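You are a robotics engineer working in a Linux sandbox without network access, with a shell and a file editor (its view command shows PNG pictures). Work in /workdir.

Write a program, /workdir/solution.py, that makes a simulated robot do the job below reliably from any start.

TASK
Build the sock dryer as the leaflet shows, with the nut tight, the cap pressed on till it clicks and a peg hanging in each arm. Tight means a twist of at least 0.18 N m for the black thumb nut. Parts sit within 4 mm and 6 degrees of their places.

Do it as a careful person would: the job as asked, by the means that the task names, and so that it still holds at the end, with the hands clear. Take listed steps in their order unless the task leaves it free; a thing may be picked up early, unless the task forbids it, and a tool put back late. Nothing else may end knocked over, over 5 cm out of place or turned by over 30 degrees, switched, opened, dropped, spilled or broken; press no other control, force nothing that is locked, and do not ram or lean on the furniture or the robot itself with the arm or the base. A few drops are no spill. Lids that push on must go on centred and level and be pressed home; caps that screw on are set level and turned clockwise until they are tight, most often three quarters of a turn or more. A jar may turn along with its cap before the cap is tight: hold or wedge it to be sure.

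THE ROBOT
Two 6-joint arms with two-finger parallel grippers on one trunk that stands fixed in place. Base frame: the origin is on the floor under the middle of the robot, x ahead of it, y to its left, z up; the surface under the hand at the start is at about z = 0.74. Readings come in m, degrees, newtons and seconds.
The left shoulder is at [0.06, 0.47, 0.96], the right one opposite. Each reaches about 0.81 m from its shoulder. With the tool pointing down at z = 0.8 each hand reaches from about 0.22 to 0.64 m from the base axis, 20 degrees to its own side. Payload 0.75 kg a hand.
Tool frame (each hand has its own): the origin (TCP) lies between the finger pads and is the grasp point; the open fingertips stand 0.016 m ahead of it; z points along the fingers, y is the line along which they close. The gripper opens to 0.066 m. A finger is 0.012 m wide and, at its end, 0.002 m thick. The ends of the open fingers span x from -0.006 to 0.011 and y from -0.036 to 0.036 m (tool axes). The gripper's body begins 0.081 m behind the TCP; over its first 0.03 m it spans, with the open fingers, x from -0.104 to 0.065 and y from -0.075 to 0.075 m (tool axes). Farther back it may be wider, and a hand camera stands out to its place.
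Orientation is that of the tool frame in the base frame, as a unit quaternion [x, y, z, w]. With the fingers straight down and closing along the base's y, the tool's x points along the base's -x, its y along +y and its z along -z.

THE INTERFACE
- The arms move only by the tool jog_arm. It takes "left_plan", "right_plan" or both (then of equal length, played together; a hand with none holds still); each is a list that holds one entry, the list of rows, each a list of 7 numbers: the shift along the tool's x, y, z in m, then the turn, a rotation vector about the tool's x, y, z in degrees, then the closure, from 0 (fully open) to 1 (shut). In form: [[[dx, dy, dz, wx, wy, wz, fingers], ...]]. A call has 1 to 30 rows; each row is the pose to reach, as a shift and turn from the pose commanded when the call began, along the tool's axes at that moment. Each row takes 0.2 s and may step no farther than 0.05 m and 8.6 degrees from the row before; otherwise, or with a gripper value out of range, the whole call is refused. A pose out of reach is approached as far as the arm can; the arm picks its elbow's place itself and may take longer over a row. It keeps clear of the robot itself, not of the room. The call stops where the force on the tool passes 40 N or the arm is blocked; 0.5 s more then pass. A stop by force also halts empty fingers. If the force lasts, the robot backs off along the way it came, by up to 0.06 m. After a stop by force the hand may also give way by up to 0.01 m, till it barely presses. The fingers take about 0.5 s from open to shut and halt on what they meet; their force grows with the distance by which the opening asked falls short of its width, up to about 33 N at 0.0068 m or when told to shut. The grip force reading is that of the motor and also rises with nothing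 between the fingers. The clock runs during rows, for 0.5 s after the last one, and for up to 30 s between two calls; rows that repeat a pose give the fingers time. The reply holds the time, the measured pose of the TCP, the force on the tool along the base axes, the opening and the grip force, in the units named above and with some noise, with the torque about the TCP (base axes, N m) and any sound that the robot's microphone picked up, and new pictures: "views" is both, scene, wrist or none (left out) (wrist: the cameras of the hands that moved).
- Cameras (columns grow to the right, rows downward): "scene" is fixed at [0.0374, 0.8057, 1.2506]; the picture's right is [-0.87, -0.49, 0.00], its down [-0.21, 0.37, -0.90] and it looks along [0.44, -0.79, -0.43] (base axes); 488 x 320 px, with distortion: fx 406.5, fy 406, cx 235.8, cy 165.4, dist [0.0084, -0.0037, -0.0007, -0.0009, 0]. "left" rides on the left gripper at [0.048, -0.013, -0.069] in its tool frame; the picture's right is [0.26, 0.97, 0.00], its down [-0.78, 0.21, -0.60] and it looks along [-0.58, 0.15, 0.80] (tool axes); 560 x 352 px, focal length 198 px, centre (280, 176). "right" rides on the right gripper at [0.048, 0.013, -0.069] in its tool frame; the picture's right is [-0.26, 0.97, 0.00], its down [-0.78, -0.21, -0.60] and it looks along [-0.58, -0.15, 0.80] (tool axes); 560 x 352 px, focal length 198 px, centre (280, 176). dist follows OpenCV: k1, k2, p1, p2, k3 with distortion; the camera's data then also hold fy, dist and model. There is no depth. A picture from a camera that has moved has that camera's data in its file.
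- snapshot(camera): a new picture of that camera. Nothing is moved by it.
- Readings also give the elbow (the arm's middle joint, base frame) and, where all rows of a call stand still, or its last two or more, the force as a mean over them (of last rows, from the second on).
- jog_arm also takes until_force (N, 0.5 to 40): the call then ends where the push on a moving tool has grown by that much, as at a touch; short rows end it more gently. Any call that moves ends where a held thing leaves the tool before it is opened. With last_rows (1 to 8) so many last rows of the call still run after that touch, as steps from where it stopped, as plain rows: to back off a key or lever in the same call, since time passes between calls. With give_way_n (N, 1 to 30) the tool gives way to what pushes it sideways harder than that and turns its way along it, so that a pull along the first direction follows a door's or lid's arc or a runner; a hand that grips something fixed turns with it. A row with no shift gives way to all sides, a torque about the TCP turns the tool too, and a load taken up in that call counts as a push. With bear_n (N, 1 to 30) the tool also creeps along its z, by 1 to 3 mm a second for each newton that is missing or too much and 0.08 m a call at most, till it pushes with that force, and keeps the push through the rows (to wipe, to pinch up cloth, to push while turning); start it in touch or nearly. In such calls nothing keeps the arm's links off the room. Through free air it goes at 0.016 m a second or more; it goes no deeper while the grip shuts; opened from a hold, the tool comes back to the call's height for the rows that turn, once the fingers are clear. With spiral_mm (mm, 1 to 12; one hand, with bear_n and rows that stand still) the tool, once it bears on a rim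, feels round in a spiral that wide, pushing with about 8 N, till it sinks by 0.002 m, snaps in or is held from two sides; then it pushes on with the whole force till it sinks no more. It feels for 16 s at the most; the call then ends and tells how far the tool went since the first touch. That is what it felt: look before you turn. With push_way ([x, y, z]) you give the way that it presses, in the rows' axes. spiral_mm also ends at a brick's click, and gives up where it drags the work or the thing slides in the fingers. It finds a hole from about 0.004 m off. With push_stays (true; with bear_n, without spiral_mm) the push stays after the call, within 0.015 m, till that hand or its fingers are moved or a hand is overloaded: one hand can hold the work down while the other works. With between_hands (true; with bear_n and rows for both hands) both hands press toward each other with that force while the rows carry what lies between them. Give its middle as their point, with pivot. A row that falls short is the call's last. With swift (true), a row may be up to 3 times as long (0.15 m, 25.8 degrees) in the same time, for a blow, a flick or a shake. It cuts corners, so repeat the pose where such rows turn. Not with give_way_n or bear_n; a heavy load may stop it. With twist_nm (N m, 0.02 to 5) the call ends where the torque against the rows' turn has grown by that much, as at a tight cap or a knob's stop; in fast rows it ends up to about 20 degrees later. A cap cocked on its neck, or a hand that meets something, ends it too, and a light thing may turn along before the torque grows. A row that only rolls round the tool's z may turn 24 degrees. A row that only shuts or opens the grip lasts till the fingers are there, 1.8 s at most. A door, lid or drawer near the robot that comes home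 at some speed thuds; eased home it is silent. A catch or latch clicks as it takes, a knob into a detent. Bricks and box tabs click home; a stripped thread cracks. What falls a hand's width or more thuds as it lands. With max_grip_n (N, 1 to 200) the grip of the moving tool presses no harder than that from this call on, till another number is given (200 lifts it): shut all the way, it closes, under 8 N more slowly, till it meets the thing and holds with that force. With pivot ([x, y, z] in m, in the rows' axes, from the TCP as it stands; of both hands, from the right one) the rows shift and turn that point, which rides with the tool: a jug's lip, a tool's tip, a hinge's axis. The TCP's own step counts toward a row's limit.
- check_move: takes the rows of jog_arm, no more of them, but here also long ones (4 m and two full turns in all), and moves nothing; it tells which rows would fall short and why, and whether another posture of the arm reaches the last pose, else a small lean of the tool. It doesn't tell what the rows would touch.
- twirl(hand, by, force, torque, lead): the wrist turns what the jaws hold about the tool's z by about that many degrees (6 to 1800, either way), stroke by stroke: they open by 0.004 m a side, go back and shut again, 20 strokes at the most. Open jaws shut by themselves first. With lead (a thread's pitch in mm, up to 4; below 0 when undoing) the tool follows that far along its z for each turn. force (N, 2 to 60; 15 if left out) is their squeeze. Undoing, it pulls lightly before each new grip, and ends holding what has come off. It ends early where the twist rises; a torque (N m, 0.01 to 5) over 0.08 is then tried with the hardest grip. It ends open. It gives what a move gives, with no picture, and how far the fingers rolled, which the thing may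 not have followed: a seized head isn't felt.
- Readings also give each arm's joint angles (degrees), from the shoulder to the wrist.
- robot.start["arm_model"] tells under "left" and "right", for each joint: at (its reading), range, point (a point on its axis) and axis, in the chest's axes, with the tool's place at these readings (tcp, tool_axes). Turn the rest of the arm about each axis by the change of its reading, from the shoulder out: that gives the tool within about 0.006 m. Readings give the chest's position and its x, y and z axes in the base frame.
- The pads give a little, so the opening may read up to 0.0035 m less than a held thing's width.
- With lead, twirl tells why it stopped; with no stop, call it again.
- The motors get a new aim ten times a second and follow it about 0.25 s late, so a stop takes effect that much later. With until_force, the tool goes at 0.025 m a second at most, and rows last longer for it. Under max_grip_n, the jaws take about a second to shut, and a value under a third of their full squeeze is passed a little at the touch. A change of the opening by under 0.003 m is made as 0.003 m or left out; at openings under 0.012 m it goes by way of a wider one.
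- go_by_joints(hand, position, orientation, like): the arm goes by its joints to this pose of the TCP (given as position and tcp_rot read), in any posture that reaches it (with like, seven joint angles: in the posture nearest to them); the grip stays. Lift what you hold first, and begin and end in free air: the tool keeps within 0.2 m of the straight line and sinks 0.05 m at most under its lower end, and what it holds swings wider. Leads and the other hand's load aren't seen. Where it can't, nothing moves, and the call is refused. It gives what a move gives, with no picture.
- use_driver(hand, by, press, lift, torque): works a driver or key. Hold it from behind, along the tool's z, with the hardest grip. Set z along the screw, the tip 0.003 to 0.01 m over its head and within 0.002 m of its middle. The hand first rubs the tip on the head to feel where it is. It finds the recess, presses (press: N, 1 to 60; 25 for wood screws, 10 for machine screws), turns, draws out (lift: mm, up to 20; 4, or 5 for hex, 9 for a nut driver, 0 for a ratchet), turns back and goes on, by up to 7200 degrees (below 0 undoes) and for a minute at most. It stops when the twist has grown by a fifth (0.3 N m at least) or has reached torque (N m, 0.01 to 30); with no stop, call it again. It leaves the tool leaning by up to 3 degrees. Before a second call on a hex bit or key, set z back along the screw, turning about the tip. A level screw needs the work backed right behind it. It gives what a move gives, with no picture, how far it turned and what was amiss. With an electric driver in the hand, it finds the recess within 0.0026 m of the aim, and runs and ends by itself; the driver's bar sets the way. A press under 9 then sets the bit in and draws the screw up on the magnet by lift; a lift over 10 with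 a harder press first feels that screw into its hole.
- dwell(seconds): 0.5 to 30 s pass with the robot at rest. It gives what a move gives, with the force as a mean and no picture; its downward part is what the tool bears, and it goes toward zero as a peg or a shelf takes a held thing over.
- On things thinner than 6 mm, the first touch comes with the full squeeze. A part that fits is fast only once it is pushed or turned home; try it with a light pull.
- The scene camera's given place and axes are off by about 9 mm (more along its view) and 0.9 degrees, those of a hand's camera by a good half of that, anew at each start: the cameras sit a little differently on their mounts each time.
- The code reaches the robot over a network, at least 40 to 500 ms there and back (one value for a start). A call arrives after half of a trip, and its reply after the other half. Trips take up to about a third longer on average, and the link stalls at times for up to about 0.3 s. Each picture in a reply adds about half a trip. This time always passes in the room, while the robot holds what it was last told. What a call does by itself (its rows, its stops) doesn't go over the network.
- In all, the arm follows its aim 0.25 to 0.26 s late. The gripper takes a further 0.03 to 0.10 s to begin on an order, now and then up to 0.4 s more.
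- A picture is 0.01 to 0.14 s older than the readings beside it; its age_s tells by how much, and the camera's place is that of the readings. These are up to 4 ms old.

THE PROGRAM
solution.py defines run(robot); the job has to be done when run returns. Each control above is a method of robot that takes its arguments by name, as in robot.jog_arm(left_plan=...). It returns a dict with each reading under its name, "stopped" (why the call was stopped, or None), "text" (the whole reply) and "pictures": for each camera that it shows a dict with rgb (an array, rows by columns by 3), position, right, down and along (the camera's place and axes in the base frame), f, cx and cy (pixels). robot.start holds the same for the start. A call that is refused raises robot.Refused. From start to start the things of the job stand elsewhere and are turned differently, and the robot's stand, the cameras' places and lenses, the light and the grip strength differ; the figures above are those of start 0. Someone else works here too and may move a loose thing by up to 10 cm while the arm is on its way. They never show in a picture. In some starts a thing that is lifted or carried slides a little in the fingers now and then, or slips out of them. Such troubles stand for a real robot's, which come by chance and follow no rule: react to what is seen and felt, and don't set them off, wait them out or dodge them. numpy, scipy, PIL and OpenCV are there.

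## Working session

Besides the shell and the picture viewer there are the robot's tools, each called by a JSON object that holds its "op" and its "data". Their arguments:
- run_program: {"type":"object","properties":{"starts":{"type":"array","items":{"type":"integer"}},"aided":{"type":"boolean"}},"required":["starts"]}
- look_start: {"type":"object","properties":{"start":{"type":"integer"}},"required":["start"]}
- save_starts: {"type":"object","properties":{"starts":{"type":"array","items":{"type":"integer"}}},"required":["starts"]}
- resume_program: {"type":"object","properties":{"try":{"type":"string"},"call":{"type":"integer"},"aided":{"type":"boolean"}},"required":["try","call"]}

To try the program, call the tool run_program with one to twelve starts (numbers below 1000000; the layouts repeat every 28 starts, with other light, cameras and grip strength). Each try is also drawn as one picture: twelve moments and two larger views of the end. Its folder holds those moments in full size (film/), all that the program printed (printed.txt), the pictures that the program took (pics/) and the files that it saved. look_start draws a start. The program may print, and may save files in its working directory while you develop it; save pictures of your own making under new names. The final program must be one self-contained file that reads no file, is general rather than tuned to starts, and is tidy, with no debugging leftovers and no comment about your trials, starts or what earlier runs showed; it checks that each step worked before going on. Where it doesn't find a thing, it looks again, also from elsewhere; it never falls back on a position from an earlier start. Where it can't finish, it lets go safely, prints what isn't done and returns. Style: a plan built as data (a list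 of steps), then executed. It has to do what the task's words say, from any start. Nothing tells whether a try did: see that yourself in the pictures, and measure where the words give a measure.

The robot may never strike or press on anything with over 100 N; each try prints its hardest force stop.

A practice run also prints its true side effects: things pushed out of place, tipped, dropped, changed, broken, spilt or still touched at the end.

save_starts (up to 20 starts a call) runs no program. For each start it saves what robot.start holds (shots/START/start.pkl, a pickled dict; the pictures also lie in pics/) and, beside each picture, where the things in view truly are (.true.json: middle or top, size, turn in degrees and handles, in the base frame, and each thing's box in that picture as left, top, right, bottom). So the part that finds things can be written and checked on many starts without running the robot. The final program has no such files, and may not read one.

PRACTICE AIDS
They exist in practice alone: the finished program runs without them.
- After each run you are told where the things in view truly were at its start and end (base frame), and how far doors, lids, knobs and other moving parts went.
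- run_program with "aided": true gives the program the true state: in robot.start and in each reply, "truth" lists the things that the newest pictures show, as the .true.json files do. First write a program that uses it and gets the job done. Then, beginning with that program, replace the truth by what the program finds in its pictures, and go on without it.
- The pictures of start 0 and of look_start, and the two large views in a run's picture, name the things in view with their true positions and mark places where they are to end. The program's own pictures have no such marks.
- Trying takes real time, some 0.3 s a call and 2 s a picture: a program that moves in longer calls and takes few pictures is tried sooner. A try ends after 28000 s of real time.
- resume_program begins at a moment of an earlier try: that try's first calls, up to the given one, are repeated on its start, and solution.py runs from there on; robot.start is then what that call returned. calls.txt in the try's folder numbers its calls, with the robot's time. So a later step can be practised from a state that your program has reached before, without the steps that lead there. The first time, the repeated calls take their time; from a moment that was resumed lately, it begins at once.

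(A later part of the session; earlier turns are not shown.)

{"op": "run_program", "data": {"starts": [17,26,13,22,23,11,0,4,7,20,19,27], "aided": true}}

```text
start 17: the program did not end by itself; ended at 136 s after 83 calls; force stops 0; side effects: none; picture: runs/028_start17/film.png
truly, at the start (base frame, m): peg dish middle [0.464, 0.208, 0.77], turned -79.0 degrees; mast sleeve middle [0.433, 0.354, 0.77], turned -78.0 degrees; mast sleeve middle [0.385, 0.124, 0.77], turned 81.0 degrees; dryer hub middle [0.518, -0.241, 0.761], turned 156.0 degrees; dryer arm middle [0.584, 0.325, 0.768], turned 0.0 degrees; hanging peg middle [0.611, -0.255, 0.789], turned -90.0 degrees; dryer arm middle [0.38, 0.364, 0.752], turned -81.0 degrees; hanging peg middle [0.611, -0.302, 0.789], turned -90.0 degrees; dryer arm middle [0.584, 0.233, 0.768], turned 0.0 degrees; hanging peg middle [0.611, -0.349, 0.789], turned -90.0 degrees; dryer arm middle [0.584, 0.187, 0.768], turned 0.0 degrees; hanging peg middle [0.611, -0.396, 0.789], turned -90.0 degrees; dryer arm middle [0.584, 0.141, 0.768], turned 0.0 degrees; hanging peg middle [0.611, -0.443, 0.789], turned -90.0 degrees; dryer arm middle [0.697, 0.135, 0.748], turned 82.0 degrees; clamp disc middle [0.436, -0.285, 0.753], turned -93.0 degrees
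truly, at the end (base frame, m): peg dish middle [0.464, 0.208, 0.77], turned -79.0 degrees; mast sleeve middle [0.433, 0.354, 0.77], turned -78.0 degrees; mast sleeve middle [0.385, 0.124, 0.77], turned 81.0 degrees; dryer hub middle [0.518, -0.241, 0.761], turned 156.0 degrees; dryer arm middle [0.584, 0.325, 0.768], turned 0.0 degrees; hanging peg middle [0.611, -0.255, 0.789], turned -90.0 degrees; dryer arm middle [0.38, 0.364, 0.752], turned -81.0 degrees; hanging peg middle [0.611, -0.302, 0.789], turned -90.0 degrees; dryer arm middle [0.584, 0.233, 0.768], turned 0.0 degrees; dryer arm middle [0.584, 0.187, 0.768], turned 0.0 degrees; hanging peg middle [0.611, -0.396, 0.789], turned -90.0 degrees; dryer arm middle [0.584, 0.141, 0.768], turned 0.0 degrees; dryer arm middle [0.697, 0.135, 0.748], turned 82.0 degrees; clamp disc middle [0.436, -0.285, 0.753], turned -93.0 degrees; mast cap middle [0.356, -0.214, 0.759], turned -76.0 degrees; dryer stand middle [0.536, -0.08, 0.86], turned -90.0 degrees

start 26: the program did not end by itself; ended at 135 s after 82 calls; force stops 0; side effects: none; picture: runs/028_start26/film.png
truly, at the start (base frame, m): peg dish middle [0.4, 0.346, 0.77], turned -94.0 degrees; mast sleeve middle [0.48, 0.304, 0.77], turned -111.0 degrees; mast sleeve middle [0.432, 0.227, 0.77], turned -175.0 degrees; dryer hub middle [0.595, -0.144, 0.761], turned 43.0 degrees; dryer arm middle [0.633, 0.402, 0.768], turned -167.0 degrees; hanging peg middle [0.661, -0.155, 0.789], turned -90.0 degrees; dryer arm middle [0.548, 0.358, 0.757], turned 92.0 degrees; hanging peg middle [0.661, -0.202, 0.789], turned -90.0 degrees; dryer arm middle [0.634, 0.333, 0.768], turned 0.0 degrees; hanging peg middle [0.661, -0.249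, 0.789], turned -90.0 degrees; dryer arm middle [0.634, 0.287, 0.768], turned 0.0 degrees; hanging peg middle [0.661, -0.296, 0.789], turned -90.0 degrees; dryer arm middle [0.54, 0.497, 0.748], turned 29.0 degrees; hanging peg middle [0.661, -0.343, 0.789], turned -90.0 degrees; dryer arm middle [0.737, 0.331, 0.749], turned 93.0 degrees; hanging peg middle [0.661, -0.39, 0.789], turned -90.0 degrees
truly, at the end (base frame, m): peg dish middle [0.4, 0.346, 0.77], turned -94.0 degrees; mast sleeve middle [0.48, 0.304, 0.77], turned -111.0 degrees; mast sleeve middle [0.432, 0.227, 0.77], turned -175.0 degrees; dryer hub middle [0.595, -0.144, 0.761], turned 43.0 degrees; dryer arm middle [0.633, 0.402, 0.768], turned -167.0 degrees; hanging peg middle [0.661, -0.155, 0.789], turned -90.0 degrees; dryer arm middle [0.548, 0.358, 0.757], turned 92.0 degrees; hanging peg middle [0.661, -0.202, 0.789], turned -90.0 degrees; dryer arm middle [0.634, 0.333, 0.768], turned 0.0 degrees; hanging peg middle [0.661, -0.249, 0.789], turned -90.0 degrees; dryer arm middle [0.634, 0.287, 0.768], turned 0.0 degrees; hanging peg middle [0.661, -0.296, 0.789], turned -90.0 degrees; dryer arm middle [0.54, 0.497, 0.748], turned 29.0 degrees; hanging peg middle [0.661, -0.343, 0.789], turned -90.0 degrees; dryer arm middle [0.737, 0.331, 0.749], turned 93.0 degrees; hanging peg middle [0.661, -0.39, 0.789], turned -90.0 degrees

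start 13: the program ran to its end; ended at 2393 s after 1298 calls; force stops 0; side effects: none; picture: runs/028_start13/film.png
truly, at the start (base frame, m): peg dish middle [0.356, 0.408, 0.77], turned 60.0 degrees; mast sleeve middle [0.471, 0.378, 0.77], turned -29.0 degrees; mast sleeve middle [0.463, 0.262, 0.77], turned 82.0 degrees; dryer hub middle [0.359, -0.239, 0.761], turned 45.0 degrees; dryer arm middle [0.504, 0.463, 0.752], turned 103.0 degrees; dryer arm middle [0.584, 0.379, 0.768], turned 0.0 degrees; hanging peg middle [0.611, -0.202, 0.789], turned -90.0 degrees; dryer arm middle [0.584, 0.333, 0.768], turned 0.0 degrees; hanging peg middle [0.611, -0.249, 0.789], turned -90.0 degrees; dryer arm middle [0.584, 0.287, 0.768], turned 0.0 degrees; hanging peg middle [0.611, -0.296, 0.789], turned -90.0 degrees; dryer arm middle [0.573, 0.205, 0.768], turned 126.0 degrees; hanging peg middle [0.611, -0.343, 0.789], turned -90.0 degrees; dryer arm middle [0.695, 0.276, 0.749], turned 96.0 degrees; hanging peg middle [0.611, -0.39, 0.789], turned -90.0 degrees; clamp disc middle [0.476, -0.241, 0.753], turned -84.0 degrees
truly, at the end (base frame, m): peg dish middle [0.537, 0.02, 0.79], turned -127.0 degrees; mast sleeve middle [0.537, 0.02, 0.832], turned -78.0 degrees; mast sleeve middle [0.537, 0.02, 0.874], turned -53.0 degrees; dryer hub middle [0.536, 0.02, 0.907], turned 28.0 degrees; dryer arm middle [0.599, 0.053, 0.915], turned 28.0 degrees; dryer arm middle [0.534, -0.05, 0.915], turned -92.0 degrees; hanging peg middle [0.611, -0.202, 0.789], turned -90.0 degrees; dryer arm middle [0.477, 0.058, 0.915], turned 148.0 degrees; hanging peg middle [0.611, -0.249, 0.789], turned -90.0 degrees; dryer arm middle [0.596, -0.017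, 0.915], turned -32.0 degrees; hanging peg middle [0.611, -0.296, 0.789], turned -90.0 degrees; dryer arm middle [0.474, -0.013, 0.915], turned -152.0 degrees; hanging peg middle [0.611, -0.343, 0.789], turned -90.0 degrees; dryer arm middle [0.539, 0.091, 0.915], turned 88.0 degrees; hanging peg middle [0.611, -0.39, 0.789], turned -90.0 degrees; clamp disc middle [0.537, 0.021, 0.938], turned 5.0 degrees
hub: the hub has shifted in the hand
arm 1: the arm is not where it was
arm 2: the arm has shifted in the hand
arm 3: the arm has shifted in the hand
arm 5: the left arm cannot reach that far
nut: no nut can be taken
nut: no nut can be taken
nut: no nut can be taken
nut: no nut can be taken
nut: no nut can be taken
nut: no nut can be taken
nut: no nut can be taken
nut: no nut can be taken
nut: no nut can be taken
nut: no nut can be taken
nut: no nut can be taken
nut: no nut can be taken
FAILED 12 nut

start 22: the program did not end by itself; ended at 128 s after 82 calls; force stops 0; side effects: none; picture: runs/028_start22/film.png
truly, at the start (base frame, m): peg dish middle [0.44, 0.404, 0.77], turned -91.0 degrees; mast sleeve middle [0.376, 0.28, 0.77], turned 124.0 degrees; mast sleeve middle [0.702, 0.212, 0.761], turned -70.0 degrees; dryer hub middle [0.513, -0.167, 0.761], turned 133.0 degrees; dryer arm middle [0.604, 0.455, 0.757], turned -7.0 degrees; hanging peg middle [0.611, -0.155, 0.789], turned -90.0 degrees; dryer arm middle [0.584, 0.379, 0.768], turned 0.0 degrees; hanging peg middle [0.611, -0.202, 0.789], turned -90.0 degrees; dryer arm middle [0.461, 0.476, 0.748], turned 0.0 degrees; hanging peg middle [0.611, -0.249, 0.789], turned -90.0 degrees; dryer arm middle [0.584, 0.287, 0.768], turned 0.0 degrees; hanging peg middle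 [0.611, -0.296, 0.789], turned -90.0 degrees; dryer arm middle [0.58, 0.197, 0.758], turned 98.0 degrees; hanging peg middle [0.611, -0.343, 0.789], turned -90.0 degrees; dryer arm middle [0.713, 0.357, 0.756], turned -72.0 degrees; hanging peg middle [0.611, -0.39, 0.789], turned -90.0 degrees
truly, at the end (base frame, m): peg dish middle [0.44, 0.404, 0.77], turned -91.0 degrees; mast sleeve middle [0.376, 0.28, 0.77], turned 124.0 degrees; mast sleeve middle [0.702, 0.212, 0.761], turned -70.0 degrees; dryer hub middle [0.513, -0.167, 0.761], turned 133.0 degrees; dryer arm middle [0.604, 0.455, 0.757], turned -7.0 degrees; hanging peg middle [0.611, -0.155, 0.789], turned -90.0 degrees; dryer arm middle [0.584, 0.379, 0.768], turned 0.0 degrees; hanging peg middle [0.611, -0.202, 0.789], turned -90.0 degrees; dryer arm middle [0.461, 0.476, 0.748], turned 0.0 degrees; hanging peg middle [0.611, -0.249, 0.789], turned -90.0 degrees; dryer arm middle [0.584, 0.287, 0.768], turned 0.0 degrees; hanging peg middle [0.611, -0.296, 0.789], turned -90.0 degrees; dryer arm middle [0.58, 0.197, 0.758], turned 98.0 degrees; hanging peg middle [0.611, -0.343, 0.789], turned -90.0 degrees; dryer arm middle [0.713, 0.357, 0.756], turned -72.0 degrees; hanging peg middle [0.611, -0.39, 0.789], turned -90.0 degrees

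start 23: the program did not end by itself; ended at 168 s after 82 calls; force stops 0; side effects: none; picture: runs/028_start23/film.png
truly, at the start (base frame, m): peg dish middle [0.434, 0.259, 0.77], turned -80.0 degrees; mast sleeve middle [0.547, 0.349, 0.752], turned -2.0 degrees; mast sleeve middle [0.459, 0.113, 0.77], turned 103.0 degrees; dryer hub middle [0.494, -0.299, 0.761], turned -90.0 degrees; dryer arm middle [0.584, 0.275, 0.768], turned 0.0 degrees; hanging peg middle [0.611, -0.305, 0.789], turned -90.0 degrees; dryer arm middle [0.584, 0.229, 0.768], turned 0.0 degrees; hanging peg middle [0.611, -0.352, 0.789], turned -90.0 degrees; dryer arm middle [0.373, 0.136, 0.752], turned 21.0 degrees; hanging peg middle [0.611, -0.399, 0.789], turned -90.0 degrees; dryer arm middle [0.584, 0.137, 0.768], turned 0.0 degrees; hanging peg middle [0.611, -0.446, 0.789], turned -90.0 degrees; dryer arm middle [0.584, 0.091, 0.768], turned 0.0 degrees; hanging peg middle [0.611, -0.493, 0.789], turned -90.0 degrees; dryer arm middle [0.584, 0.045, 0.768], turned 0.0 degrees; hanging peg middle [0.611, -0.54, 0.789], turned -90.0 degrees
truly, at the end (base frame, m): peg dish middle [0.434, 0.259, 0.77], turned -80.0 degrees; mast sleeve middle [0.547, 0.349, 0.752], turned -2.0 degrees; mast sleeve middle [0.459, 0.113, 0.77], turned 103.0 degrees; dryer hub middle [0.494, -0.299, 0.761], turned -90.0 degrees; dryer arm middle [0.584, 0.275, 0.768], turned 0.0 degrees; hanging peg middle [0.611, -0.305, 0.789], turned -90.0 degrees; dryer arm middle [0.584, 0.229, 0.768], turned 0.0 degrees; hanging peg middle [0.611, -0.352, 0.789], turned -90.0 degrees; dryer arm middle [0.373, 0.136, 0.752], turned 21.0 degrees; hanging peg middle [0.611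, -0.399, 0.789], turned -90.0 degrees; dryer arm middle [0.584, 0.137, 0.768], turned 0.0 degrees; hanging peg middle [0.611, -0.446, 0.789], turned -90.0 degrees; dryer arm middle [0.584, 0.091, 0.768], turned 0.0 degrees; hanging peg middle [0.611, -0.493, 0.789], turned -90.0 degrees; dryer arm middle [0.584, 0.045, 0.768], turned 0.0 degrees; hanging peg middle [0.611, -0.54, 0.789], turned -90.0 degrees

start 11: the program ran to its end; ended at 9940 s after 5038 calls; force stops 2, the hardest at 40 N; side effects: none; picture: runs/028_start11/film.png
truly, at the start (base frame, m): peg dish middle [0.308, 0.167, 0.77], turned -59.0 degrees; mast sleeve middle [0.502, 0.348, 0.752], turned -177.0 degrees; mast sleeve middle [0.371, 0.055, 0.77], turned -90.0 degrees; dryer hub middle [0.325, -0.301, 0.761], turned 118.0 degrees; dryer arm middle [0.432, 0.304, 0.752], turned -25.0 degrees; hanging peg middle [0.561, -0.305, 0.789], turned -90.0 degrees; dryer arm middle [0.534, 0.229, 0.768], turned 0.0 degrees; dryer arm middle [0.534, 0.183, 0.768], turned 0.0 degrees; hanging peg middle [0.561, -0.399, 0.789], turned -90.0 degrees; dryer arm middle [0.436, 0.148, 0.757], turned 73.0 degrees; hanging peg middle [0.561, -0.446, 0.789], turned -90.0 degrees; dryer arm middle [0.534, 0.091, 0.768], turned 0.0 degrees; hanging peg middle [0.561, -0.493, 0.789], turned -90.0 degrees; dryer arm middle [0.639, 0.044, 0.748], turned -82.0 degrees; hanging peg middle [0.561, -0.54, 0.789], turned -90.0 degrees; clamp disc middle [0.479, -0.378, 0.753], turned -30.0 degrees
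truly, at the end (base frame, m): peg dish middle [0.485, -0.134, 0.79], turned -70.0 degrees; mast sleeve middle [0.485, -0.134, 0.874], turned -168.0 degrees; mast sleeve middle [0.486, -0.135, 0.832], turned -98.0 degrees; dryer hub middle [0.485, -0.134, 0.907], turned -36.0 degrees; dryer arm middle [0.542, -0.176, 0.917], turned -36.0 degrees; hanging peg middle [0.561, -0.305, 0.789], turned -90.0 degrees; dryer arm middle [0.492, -0.065, 0.917], turned 84.0 degrees; hanging peg middle [0.561, -0.352, 0.789], turned -90.0 degrees; dryer arm middle [0.478, -0.204, 0.917], turned -96.0 degrees; hanging peg middle [0.561, -0.399, 0.789], turned -90.0 degrees; dryer arm middle [0.549, -0.105, 0.917], turned 25.0 degrees; hanging peg middle [0.657, -0.321, 0.749], turned 5.0 degrees; dryer arm middle [0.429, -0.094, 0.918], turned 144.0 degrees; dryer arm middle [0.422, -0.163, 0.917], turned -156.0 degrees; hanging peg middle [0.586, -0.088, 0.915], turned -118.0 degrees; clamp disc middle [0.485, -0.134, 0.937], turned -14.0 degrees
upper sleeve: the sleeve does not go in
arm 1: the arm has shifted in the hand
peg 2: the peg is not between the fingers
peg 2: the peg slipped out of the right hand
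peg 2: the peg is not between the fingers
peg 3: the peg is not between the fingers
peg 3: no peg can be taken
peg 3: no peg can be taken
peg 3: no peg can be taken
peg 3: no peg can be taken
peg 3: no peg can be taken
peg 3: no peg can be taken
peg 3: no peg can be taken
peg 3: the peg is not where it was
peg 3: the peg is not where it was
peg 3: the peg is not where it was
peg 3: no peg can be taken
FAILED 17 peg 3
peg 4: no peg can be taken
peg 4: no peg can be taken
peg 4: no peg can be taken
peg 4: no peg can be taken
peg 4: no peg can be taken
peg 4: no peg can be taken
peg 4: no peg can be taken
peg 4: no peg can be taken
peg 4: no peg can be taken
peg 4: no peg can be taken
peg 4: no peg can be taken
peg 4: no peg can be taken
FAILED 18 peg 4
peg 5: no peg can be taken
peg 5: no peg can be taken
peg 5: no peg can be taken
peg 5: no peg can be taken
peg 5: no peg can be taken
peg 5: no peg can be taken
peg 5: no peg can be taken
peg 5: no peg can be taken
peg 5: no peg can be taken
peg 5: no peg can be taken
peg 5: no peg can be taken
peg 5: no peg can be taken
FAILED 19 peg 5
peg 6: no peg can be taken
peg 6: the peg is not where it was
peg 6: no peg can be taken
peg 6: the right arm was stopped
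peg 6: no peg can be taken
peg 6: no peg can be taken
peg 6: no peg can be taken
peg 6: the right arm was stopped
peg 6: no peg can be taken
peg 6: no peg can be taken
peg 6: no peg can be taken
peg 6: no peg can be taken
FAILED 20 peg 6
DONE 9940

start 0: the program ran to its end; ended at 2130 s after 1231 calls; force stops 0; side effects: none; picture: runs/028_start0/film.png
truly, at the start (base frame, m): peg dish middle [0.388, 0.349, 0.77], turned -117.0 degrees; mast sleeve middle [0.296, 0.277, 0.77], turned 25.0 degrees; mast sleeve middle [0.618, 0.274, 0.77], turned -71.0 degrees; dryer hub middle [0.339, -0.248, 0.761], turned 121.0 degrees; dryer arm middle [0.529, 0.358, 0.754], turned -111.0 degrees; hanging peg middle [0.561, -0.255, 0.789], turned -90.0 degrees; dryer arm middle [0.534, 0.279, 0.768], turned 0.0 degrees; hanging peg middle [0.561, -0.302, 0.789], turned -90.0 degrees; dryer arm middle [0.399, 0.18, 0.757], turned -171.0 degrees; hanging peg middle [0.561, -0.349, 0.789], turned -90.0 degrees; dryer arm middle [0.534, 0.187, 0.768], turned 0.0 degrees; hanging peg middle [0.561, -0.396, 0.789], turned -90.0 degrees; dryer arm middle [0.651, 0.099, 0.748], turned -77.0 degrees; hanging peg middle [0.561, -0.443, 0.789], turned -90.0 degrees; dryer arm middle [0.534, 0.095, 0.768], turned 0.0 degrees; hanging peg middle [0.561, -0.49, 0.789], turned -90.0 degrees
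truly, at the end (base frame, m): peg dish middle [0.485, -0.082, 0.79], turned -88.0 degrees; mast sleeve middle [0.485, -0.081, 0.832], turned -74.0 degrees; mast sleeve middle [0.485, -0.082, 0.874], turned -156.0 degrees; dryer hub middle [0.485, -0.081, 0.907], turned -95.0 degrees; dryer arm middle [0.478, -0.152, 0.917], turned -96.0 degrees; dryer arm middle [0.542, -0.123, 0.917], turned -36.0 degrees; hanging peg middle [0.56, -0.302, 0.789], turned -90.0 degrees; dryer arm middle [0.428, -0.04, 0.917], turned 145.0 degrees; hanging peg middle [0.56, -0.349, 0.789], turned -90.0 degrees; dryer arm middle [0.549, -0.052, 0.918], turned 25.0 degrees; hanging peg middle [0.56, -0.396, 0.789], turned -90.0 degrees; dryer arm middle [0.421, -0.111, 0.917], turned -155.0 degrees; hanging peg middle [0.56, -0.443, 0.789], turned -90.0 degrees; dryer arm middle [0.491, -0.011, 0.917], turned 85.0 degrees; hanging peg middle [0.56, -0.49, 0.789], turned -90.0 degrees; clamp disc middle [0.484, -0.081, 0.937], turned -133.0 degrees
 the left arm
peg 3: no free way for the left arm
peg 3: no free way for the left arm
peg 3: no free way for the left arm
peg 3: no free way for the left arm
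peg 3: no free way for the left arm
peg 3: no free way for the left arm
peg 3: no free way for the left arm
FAILED 17 peg 3
clear: no free way for the left arm
clear: no free way for the left arm
clear: no free way for the left arm
peg 4: no free way for the left arm
peg 4: no free way for the left arm
peg 4: no free way for the left arm
peg 4: no free way for the left arm
peg 4: no free way for the left arm
peg 4: no free way for the left arm
peg 4: no free way for the left arm
peg 4: no free way for the left arm
peg 4: no free way for the left arm
peg 4: no free way for the left arm
peg 4: no free way for the left arm
peg 4: no free way for the left arm
FAILED 18 peg 4
clear: no free way for the left arm
clear: no free way for the left arm
clear: no free way for the left arm
peg 5: no free way for the left arm
peg 5: no free way for the left arm
peg 5: no free way for the left arm
peg 5: no free way for the left arm
peg 5: no free way for the left arm
peg 5: no free way for the left arm
peg 5: no free way for the left arm
peg 5: no free way for the left arm
peg 5: no free way for the left arm
peg 5: no free way for the left arm
peg 5: no free way for the left arm
peg 5: no free way for the left arm
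FAILED 19 peg 5
clear: no free way for the left arm
clear: no free way for the left arm
clear: no free way for the left arm
peg 6: no free way for the left arm
peg 6: no free way for the left arm
peg 6: no free way for the left arm
peg 6: no free way for the left arm
peg 6: no free way for the left arm
peg 6: no free way for the left arm
peg 6: no free way for the left arm
peg 6: no free way for the left arm
peg 6: no free way for the left arm
peg 6: no free way for the left arm
peg 6: no free way for the left arm
peg 6: no free way for the left arm
FAILED 20 peg 6
clear: no free way for the left arm
clear: no free way for the left arm
clear: no free way for the left arm
DONE 2130
clear: no free way for the left arm
clear: no free way for the left arm
clear: no free way for the left arm
clear: no free way for the left arm
clear: no free way for the left arm
clear: no free way for the left arm
clear: no free way for the left arm
clear: no free way for the left arm
clear: no free way for the left arm
clear: no free way for the left arm
clear: no free way for the left arm
clear: no free way for the left arm

start 4: the program did not end by itself; ended at 1649 s after 795 calls; force stops 0; side effects: none; picture: runs/028_start4/film.png
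truly, at the start (base frame, m): peg dish middle [0.338, 0.26, 0.77], turned -111.0 degrees; mast sleeve middle [0.433, 0.247, 0.77], turned -167.0 degrees; mast sleeve middle [0.675, 0.093, 0.761], turned -171.0 degrees; dryer hub middle [0.396, -0.25, 0.761], turned 31.0 degrees; dryer arm middle [0.49, 0.363, 0.754], turned -30.0 degrees; hanging peg middle [0.561, -0.255, 0.789], turned -90.0 degrees; dryer arm middle [0.534, 0.279, 0.768], turned 0.0 degrees; hanging peg middle [0.561, -0.302, 0.789], turned -90.0 degrees; dryer arm middle [0.534, 0.233, 0.768], turned 0.0 degrees; hanging peg middle [0.561, -0.349, 0.789], turned -90.0 degrees; dryer arm middle [0.534, 0.187, 0.768], turned 0.0 degrees; hanging peg middle [0.561, -0.396, 0.789], turned -90.0 degrees; dryer arm middle [0.659, 0.194, 0.748], turned 109.0 degrees; hanging peg middle [0.561, -0.443, 0.789], turned -90.0 degrees; dryer arm middle [0.534, 0.095, 0.768], turned 0.0 degrees; hanging peg middle [0.561, -0.49, 0.789], turned -90.0 degrees
truly, at the end (base frame, m): peg dish middle [0.486, -0.08, 0.79], turned -85.0 degrees; mast sleeve middle [0.487, -0.08, 0.832], turned -114.0 degrees; mast sleeve middle [0.486, -0.08, 0.874], turned -154.0 degrees; dryer arm middle [0.49, 0.363, 0.754], turned -30.0 degrees; hanging peg middle [0.561, -0.255, 0.789], turned -90.0 degrees; dryer arm middle [0.534, 0.279, 0.768], turned 0.0 degrees; hanging peg middle [0.561, -0.302, 0.789], turned -90.0 degrees; dryer arm middle [0.534, 0.233, 0.768], turned 0.0 degrees; hanging peg middle [0.561, -0.349, 0.789], turned -90.0 degrees; dryer arm middle [0.534, 0.187, 0.768], turned 0.0 degrees; dryer arm middle [0.659, 0.194, 0.748], turned 109.0 degrees; hanging peg middle [0.561, -0.443, 0.789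], turned -90.0 degrees; dryer arm middle [0.534, 0.095, 0.768], turned 0.0 degrees; hanging peg middle [0.561, -0.49, 0.789], turned -90.0 degrees; clamp disc middle [0.489, -0.36, 0.753], turned -177.0 degrees; black thumb nut middle [0.303, -0.343, 0.757], turned 157.0 degrees
hub: the hub slipped out of the right hand
hub: the hub needs a new grip
hub: no hub can be taken
hub: no hub can be taken
hub: no hub can be taken
hub: the hub is not between the fingers
hub: no hub can be taken
hub: no hub can be taken
hub: no hub can be taken

start 7: the program ran to its end; ended at 2920 s after 1479 calls; force stops 0; side effects: none; picture: runs/028_start7/film.png
truly, at the start (base frame, m): peg dish middle [0.324, 0.323, 0.77], turned 152.0 degrees; mast sleeve middle [0.297, 0.474, 0.761], turned 63.0 degrees; mast sleeve middle [0.61, 0.297, 0.761], turned 2.0 degrees; dryer hub middle [0.443, -0.241, 0.761], turned -107.0 degrees; dryer arm middle [0.484, 0.425, 0.768], turned 0.0 degrees; hanging peg middle [0.511, -0.155, 0.789], turned -90.0 degrees; dryer arm middle [0.456, 0.497, 0.749], turned 1.0 degrees; hanging peg middle [0.511, -0.202, 0.789], turned -90.0 degrees; dryer arm middle [0.484, 0.333, 0.768], turned 0.0 degrees; hanging peg middle [0.511, -0.249, 0.789], turned -90.0 degrees; dryer arm middle [0.484, 0.287, 0.768], turned 0.0 degrees; hanging peg middle [0.511, -0.296, 0.789], turned -90.0 degrees; dryer arm middle [0.484, 0.241, 0.768], turned 0.0 degrees; hanging peg middle [0.511, -0.343, 0.789], turned -90.0 degrees; dryer arm middle [0.594, 0.206, 0.749], turned -82.0 degrees; hanging peg middle [0.511, -0.39, 0.789], turned -90.0 degrees
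truly, at the end (base frame, m): peg dish middle [0.436, 0.02, 0.79], turned -82.0 degrees; mast sleeve middle [0.436, 0.02, 0.874], turned -76.0 degrees; mast sleeve middle [0.436, 0.019, 0.832], turned -15.0 degrees; dryer hub middle [0.436, 0.02, 0.907], turned -30.0 degrees; dryer arm middle [0.436, 0.09, 0.915], turned 90.0 degrees; hanging peg middle [0.533, -0.038, 0.91], turned -148.0 degrees; dryer arm middle [0.375, -0.016, 0.915], turned -150.0 degrees; hanging peg middle [0.51, -0.202, 0.789], turned -90.0 degrees; dryer arm middle [0.375, 0.055, 0.915], turned 150.0 degrees; hanging peg middle [0.533, 0.076, 0.91], turned -72.0 degrees; dryer arm middle [0.497, -0.016, 0.914], turned -30.0 degrees; hanging peg middle [0.51, -0.296, 0.789], turned -90.0 degrees; dryer arm middle [0.497, 0.055, 0.914], turned 30.0 degrees; hanging peg middle [0.51, -0.342, 0.789], turned -92.0 degrees; dryer arm middle [0.436, -0.051, 0.915], turned -90.0 degrees; hanging peg middle [0.51, -0.39, 0.789], turned -90.0 degrees
not go on (it found no way there; nothing moved)
peg 5: the right arm cannot go on (it found no way there; nothing moved)
peg 5: the right arm cannot go on (it found no way there; nothing moved)
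peg 5: the right arm cannot go on (it found no way there; nothing moved)
FAILED 19 peg 5
clear: the right arm cannot go on (it found no way there; nothing moved)
clear: the right arm cannot go on (it found no way there; nothing moved)
clear: the right arm cannot go on (it found no way there; nothing moved)
peg 6: the right arm cannot go on (it found no way there; nothing moved)
peg 6: the right arm cannot go on (it found no way there; nothing moved)
peg 6: the right arm cannot go on (it found no way there; nothing moved)
peg 6: the right arm cannot go on (it found no way there; nothing moved)
peg 6: the right arm cannot go on (it found no way there; nothing moved)
peg 6: the right arm cannot go on (it found no way there; nothing moved)
peg 6: the right arm cannot go on (it found no way there; nothing moved)
peg 6: the right arm cannot go on (it found no way there; nothing moved)
peg 6: the right arm cannot go on (it found no way there; nothing moved)
peg 6: the right arm cannot go on (it found no way there; nothing moved)
peg 6: the right arm cannot go on (it found no way there; nothing moved)
peg 6: the right arm cannot go on (it found no way there; nothing moved)
FAILED 20 peg 6
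clear: the right arm cannot go on (it found no way there; nothing moved)
clear: the right arm cannot go on (it found no way there; nothing moved)
clear: the right arm cannot go on (it found no way there; nothing moved)
DONE 2887
clear: the right arm cannot go on (it found no way there; nothing moved)
clear: the right arm cannot go on (it found no way there; nothing moved)
clear: the right arm cannot go on (it found no way there; nothing moved)
clear: the right arm cannot go on (it found no way there; nothing moved)
clear: the right arm cannot go on (it found no way there; nothing moved)
clear: the right arm cannot go on (it found no way there; nothing moved)
clear: the right arm cannot go on (it found no way there; nothing moved)
clear: the right arm cannot go on (it found no way there; nothing moved)
clear: the right arm cannot go on (it found no way there; nothing moved)
clear: the right arm cannot go on (it found no way there; nothing moved)
clear: the right arm cannot go on (it found no way there; nothing moved)
clear: the right arm cannot go on (it found no way there; nothing moved)

start 20: the program did not end by itself; ended at 3792 s after 2081 calls; force stops 0; side effects: none; picture: runs/028_start20/film.png
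truly, at the start (base frame, m): peg dish middle [0.391, 0.316, 0.769], turned -133.0 degrees; mast sleeve middle [0.323, 0.218, 0.77], turned -73.0 degrees; mast sleeve middle [0.662, 0.125, 0.752], turned 81.0 degrees; dryer hub middle [0.422, -0.352, 0.761], turned -17.0 degrees; dryer arm middle [0.548, 0.327, 0.748], turned 12.0 degrees; hanging peg middle [0.561, -0.305, 0.789], turned -90.0 degrees; dryer arm middle [0.534, 0.229, 0.768], turned 0.0 degrees; hanging peg middle [0.561, -0.352, 0.789], turned -90.0 degrees; dryer arm middle [0.367, 0.126, 0.757], turned 119.0 degrees; hanging peg middle [0.561, -0.399, 0.789], turned -90.0 degrees; dryer arm middle [0.519, 0.172, 0.768], turned 11.0 degrees; hanging peg middle [0.561, -0.446, 0.789], turned -90.0 degrees; dryer arm middle [0.534, 0.091, 0.768], turned 0.0 degrees; hanging peg middle [0.561, -0.493, 0.789], turned -90.0 degrees; dryer arm middle [0.534, 0.045, 0.768], turned 0.0 degrees; hanging peg middle [0.561, -0.54, 0.789], turned -90.0 degrees
truly, at the end (base frame, m): peg dish middle [0.485, -0.131, 0.79], turned 84.0 degrees; dryer arm middle [0.484, -0.202, 0.917], turned -92.0 degrees; dryer arm middle [0.425, -0.165, 0.917], turned -152.0 degrees; hanging peg middle [0.56, -0.493, 0.789], turned -90.0 degrees; hanging peg middle [0.56, -0.54, 0.789], turned -90.0 degrees; dryer stand middle [0.486, -0.131, 0.86], turned -92.0 degrees; sock dryer board middle [0.456, -0.13, 0.773], turned -90.0 degrees; sock dryer leaflet middle [0.774, -0.474, 0.873], turned -80.0 degrees; orange t-shirt middle [0.404, 0.634, 0.776], its own corners (two of the hem, then the upper outer ends) [[0.325, 0.63, 0.745], [0.397, 0.638, 0.745], [0.453, 0.536, 0.745], [0.349, 0.711, 0.745]], the middle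 of its top edge [0.488, 0.611, 0.749], 20% lying open; white wash basket middle [0.401, 0.625, 0.78], turned -90.0 degrees
arm 4: the arm needs a new grip
arm 5: the arm slipped out of the left hand
arm 6: the arm needs a new grip
arm 6: no free way for the left arm
tighten the nut: no free way for the left arm
cap: the cap has shifted in the hand
cap: the cap does not click
cap: the cap does not click
cap: the cap does not click
cap: the cap does not click
cap: the cap has shifted in the hand
peg 1: the peg is not between the fingers
peg 1: the peg is not where it was
peg 2: the peg is not between the fingers
peg 2: the peg is not between the fingers
peg 4: no peg can be taken
peg 4: no peg can be taken
peg 4: no peg can be taken
peg 4: the peg is not where it was
peg 4: no peg can be taken
peg 4: the peg is not where it was

start 19: the program ran to its end; ended at 3267 s after 1386 calls; force stops 0; side effects: none; picture: runs/028_start19/film.png
truly, at the start (base frame, m): peg dish middle [0.37, 0.333, 0.77], turned -60.0 degrees; mast sleeve middle [0.32, 0.17, 0.77], turned 114.0 degrees; mast sleeve middle [0.371, 0.105, 0.77], turned -90.0 degrees; dryer hub middle [0.437, -0.244, 0.761], turned -171.0 degrees; dryer arm middle [0.517, 0.397, 0.756], turned -11.0 degrees; dryer arm middle [0.534, 0.279, 0.768], turned 0.0 degrees; hanging peg middle [0.561, -0.302, 0.789], turned -90.0 degrees; dryer arm middle [0.534, 0.233, 0.768], turned 0.0 degrees; hanging peg middle [0.561, -0.349, 0.789], turned -90.0 degrees; dryer arm middle [0.534, 0.187, 0.768], turned 0.0 degrees; hanging peg middle [0.561, -0.396, 0.789], turned -90.0 degrees; dryer arm middle [0.635, 0.277, 0.749], turned 105.0 degrees; hanging peg middle [0.561, -0.443, 0.789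], turned -90.0 degrees; dryer arm middle [0.656, 0.156, 0.749], turned 123.0 degrees; hanging peg middle [0.561, -0.49, 0.789], turned -90.0 degrees; clamp disc middle [0.501, -0.373, 0.753], turned 98.0 degrees
truly, at the end (base frame, m): peg dish middle [0.487, -0.082, 0.79], turned 169.0 degrees; mast sleeve middle [0.486, -0.081, 0.832], turned 22.0 degrees; mast sleeve middle [0.486, -0.08, 0.874], turned -113.0 degrees; dryer hub middle [0.486, -0.081, 0.907], turned 96.0 degrees; dryer arm middle [0.517, 0.397, 0.756], turned -11.0 degrees; hanging peg middle [0.561, -0.255, 0.789], turned -90.0 degrees; dryer arm middle [0.534, 0.279, 0.768], turned 0.0 degrees; hanging peg middle [0.561, -0.302, 0.789], turned -90.0 degrees; dryer arm middle [0.534, 0.233, 0.768], turned 0.0 degrees; hanging peg middle [0.561, -0.349, 0.789], turned -90.0 degrees; dryer arm middle [0.534, 0.187, 0.768], turned 0.0 degrees; hanging peg middle [0.561, -0.396, 0.789], turned -90.0 degrees; dryer arm middle [0.367, 0.024, 0.758], turned 82.0 degrees; hanging peg middle [0.561, -0.443, 0.789], turned -90.0 degrees; dryer arm middle [0.656, 0.156, 0.749], turned 123.0 degrees; hanging peg middle [0.561, -0.49, 0.789], turned -90.0 degrees
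hub: the hub has shifted in the hand
arm 1: the arm does not go in
arm 1: the arm does not go in
arm 1: the arm does not go in
arm 1: the arm does not go in
arm 1: the arm does not go in
arm 1: the arm does not go in
arm 1: the arm does not go in
arm 1: the arm does not go in
arm 1: the left arm cannot reach that far
arm 1: the left arm cannot reach that far
arm 1: the arm does not go in
arm 1: the arm does not go in
FAILED 5 arm 1
clear: the arm needs a new grip
clear: the left arm was stopped

start 27: the program ran to its end; ended at 4017 s after 1898 calls; force stops 0; side effects: none; picture: runs/028_start27/film.png
truly, at the start (base frame, m): peg dish middle [0.325, 0.382, 0.77], turned -91.0 degrees; mast sleeve middle [0.415, 0.307, 0.77], turned 80.0 degrees; mast sleeve middle [0.34, 0.197, 0.77], turned 98.0 degrees; dryer hub middle [0.471, -0.183, 0.761], turned 175.0 degrees; dryer arm middle [0.371, 0.474, 0.748], turned 5.0 degrees; hanging peg middle [0.561, -0.155, 0.789], turned -90.0 degrees; dryer arm middle [0.534, 0.379, 0.768], turned 0.0 degrees; hanging peg middle [0.561, -0.202, 0.789], turned -90.0 degrees; dryer arm middle [0.565, 0.433, 0.768], turned 176.0 degrees; hanging peg middle [0.561, -0.249, 0.789], turned -90.0 degrees; dryer arm middle [0.549, 0.327, 0.768], turned -176.0 degrees; hanging peg middle [0.561, -0.296, 0.789], turned -90.0 degrees; dryer arm middle [0.661, 0.231, 0.749], turned -83.0 degrees; hanging peg middle [0.561, -0.343, 0.789], turned -90.0 degrees; dryer arm middle [0.534, 0.195, 0.768], turned 0.0 degrees; hanging peg middle [0.561, -0.39, 0.789], turned -90.0 degrees
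truly, at the end (base frame, m): peg dish middle [0.489, 0.02, 0.79], turned -29.0 degrees; mast sleeve middle [0.489, 0.02, 0.832], turned -5.0 degrees; mast sleeve middle [0.49, 0.02, 0.874], turned -47.0 degrees; dryer hub middle [0.489, 0.02, 0.907], turned -91.0 degrees; dryer arm middle [0.491, 0.09, 0.917], turned 88.0 degrees; hanging peg middle [0.485, -0.091, 0.915], turned -144.0 degrees; dryer arm middle [0.428, -0.014, 0.917], turned -151.0 degrees; hanging peg middle [0.492, 0.131, 0.916], turned 129.0 degrees; dryer arm middle [0.551, 0.052, 0.917], turned 28.0 degrees; hanging peg middle [0.583, -0.04, 0.915], turned -128.0 degrees; dryer arm middle [0.43, 0.056, 0.918], turned 149.0 degrees; hanging peg middle [0.589, 0.072, 0.916], turned 167.0 degrees; dryer arm middle [0.487, -0.051, 0.917], turned -92.0 degrees; hanging peg middle [0.565, -0.343, 0.789], turned -90.0 degrees; dryer arm middle [0.549, -0.018, 0.917], turned -32.0 degrees; hanging peg middle [0.565, -0.39, 0.789], turned -90.0 degrees
where it was
peg 3: the peg is not where it was
peg 3: the peg needs a new grip
peg 3: no free way for the right arm
peg 3: no free way for the left arm
peg 3: no free way for the left arm
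peg 3: no free way for the left arm
peg 5: the peg is not where it was
peg 5: no peg can be taken
peg 5: no peg can be taken
peg 5: no peg can be taken
peg 5: the peg is not where it was
peg 5: the right arm was stopped
peg 5: the right arm was stopped
peg 5: the right arm was stopped
peg 5: the right arm was stopped
peg 5: the right arm was stopped
peg 5: the right arm was stopped
peg 5: the right arm was stopped
FAILED 19 peg 5
peg 6: the right arm was stopped
peg 6: the right arm was stopped
peg 6: the right arm was stopped
peg 6: the right arm cannot go on (it found no way there; nothing moved)
peg 6: the right arm cannot go on (it found no way there; nothing moved)
peg 6: the right arm cannot go on (it found no way there; nothing moved)
peg 6: the right arm cannot go on (it found no way there; nothing moved)
peg 6: the right arm cannot go on (it found no way there; nothing moved)
peg 6: the right arm cannot go on (it found no way there; nothing moved)
peg 6: the right arm cannot go on (it found no way there; nothing moved)
peg 6: the right arm cannot go on (it found no way there; nothing moved)
peg 6: the right arm cannot go on (it found no way there; nothing moved)
FAILED 20 peg 6
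clear: the right arm cannot go on (it found no way there; nothing moved)
clear: the right arm cannot go on (it found no way there; nothing moved)
clear: the right arm cannot go on (it found no way there; nothing moved)
DONE 3810
clear: the right arm cannot go on (it found no way there; nothing moved)
clear: the right arm cannot go on (it found no way there; nothing moved)
clear: the right arm cannot go on (it found no way there; nothing moved)
clear: the right arm cannot go on (it found no way there; nothing moved)
clear: the right arm cannot go on (it found no way there; nothing moved)
clear: the right arm cannot go on (it found no way there; nothing moved)
clear: the right arm cannot go on (it found no way there; nothing moved)
clear: the right arm cannot go on (it found no way there; nothing moved)
clear: the right arm cannot go on (it found no way there; nothing moved)
clear: the right arm cannot go on (it found no way there; nothing moved)
clear: the right arm cannot go on (it found no way there; nothing moved)
clear: the right arm cannot go on (it found no way there; nothing moved)
```

```bash
cd /workdir; ls; ls runs | tail -30; wc -l src/*.py; free -m; nproc
```

```text
ba0.pkl
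ck.py
ck_h014.pkl
ck_n019.pkl
conv.py
dev.py
e1.py
e2.py
e3.py
e4.py
e5.py
e6.py
e7.py
ed1.py
ex6.py
ex7.py
ex_lib.py
geo0.py
kin0.py
lg.py
lib1.py
mk.py
model0.py
mont.py
o1.txt
o2.txt
off.py
old
pics
pv.py
replay.py
runs
s1.py
s2.py
s3.py
s4.py
s5.py
s6.py
s7.py
s8.py
sh.py
shots
solution.py
src
start0
t10.py
t11.py
t12.py
t13.py
t14.py
t15.py
t16.py
t17.py
t18.py
t19.py
t20.py
t21.py
t22.py
t23.py
t24.py
t25.py
t26.py
t27.py
t28.py
t29.py
t30.py
t31.py
t32.py
t33.py
t34.py
t35.py
t36.py
t37.py
t38.py
t39.py
t40.py
t8.py
t9.py
tab.py
v
015_start0
016_start0
017_start0
018_start0
019_start0
020_start0
021_start0
022_start0
023_start0
024_start0
025_start0
026_start0
026_start17
026_start4
027_start13
027_start17
027_start22
027_start26
028_start0
028_start11
028_start13
028_start17
028_start19
028_start20
028_start22
028_start23
028_start26
028_start27
028_start4
028_start7
  128 src/a_math.py
  152 src/b_shapes.py
   75 src/c_models.py
  227 src/d_arm.py
  224 src/e_vision.py
  167 src/f_search.py
  358 src/g_plan.py
  200 src/h_work.py
  308 src/i_build.py
   60 src/j_plan.py
 1899 total
               total        used        free      shared  buff/cache   available
Mem:            3984         352        3630          13         233        3632
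Swap:              0           0           0
2
```

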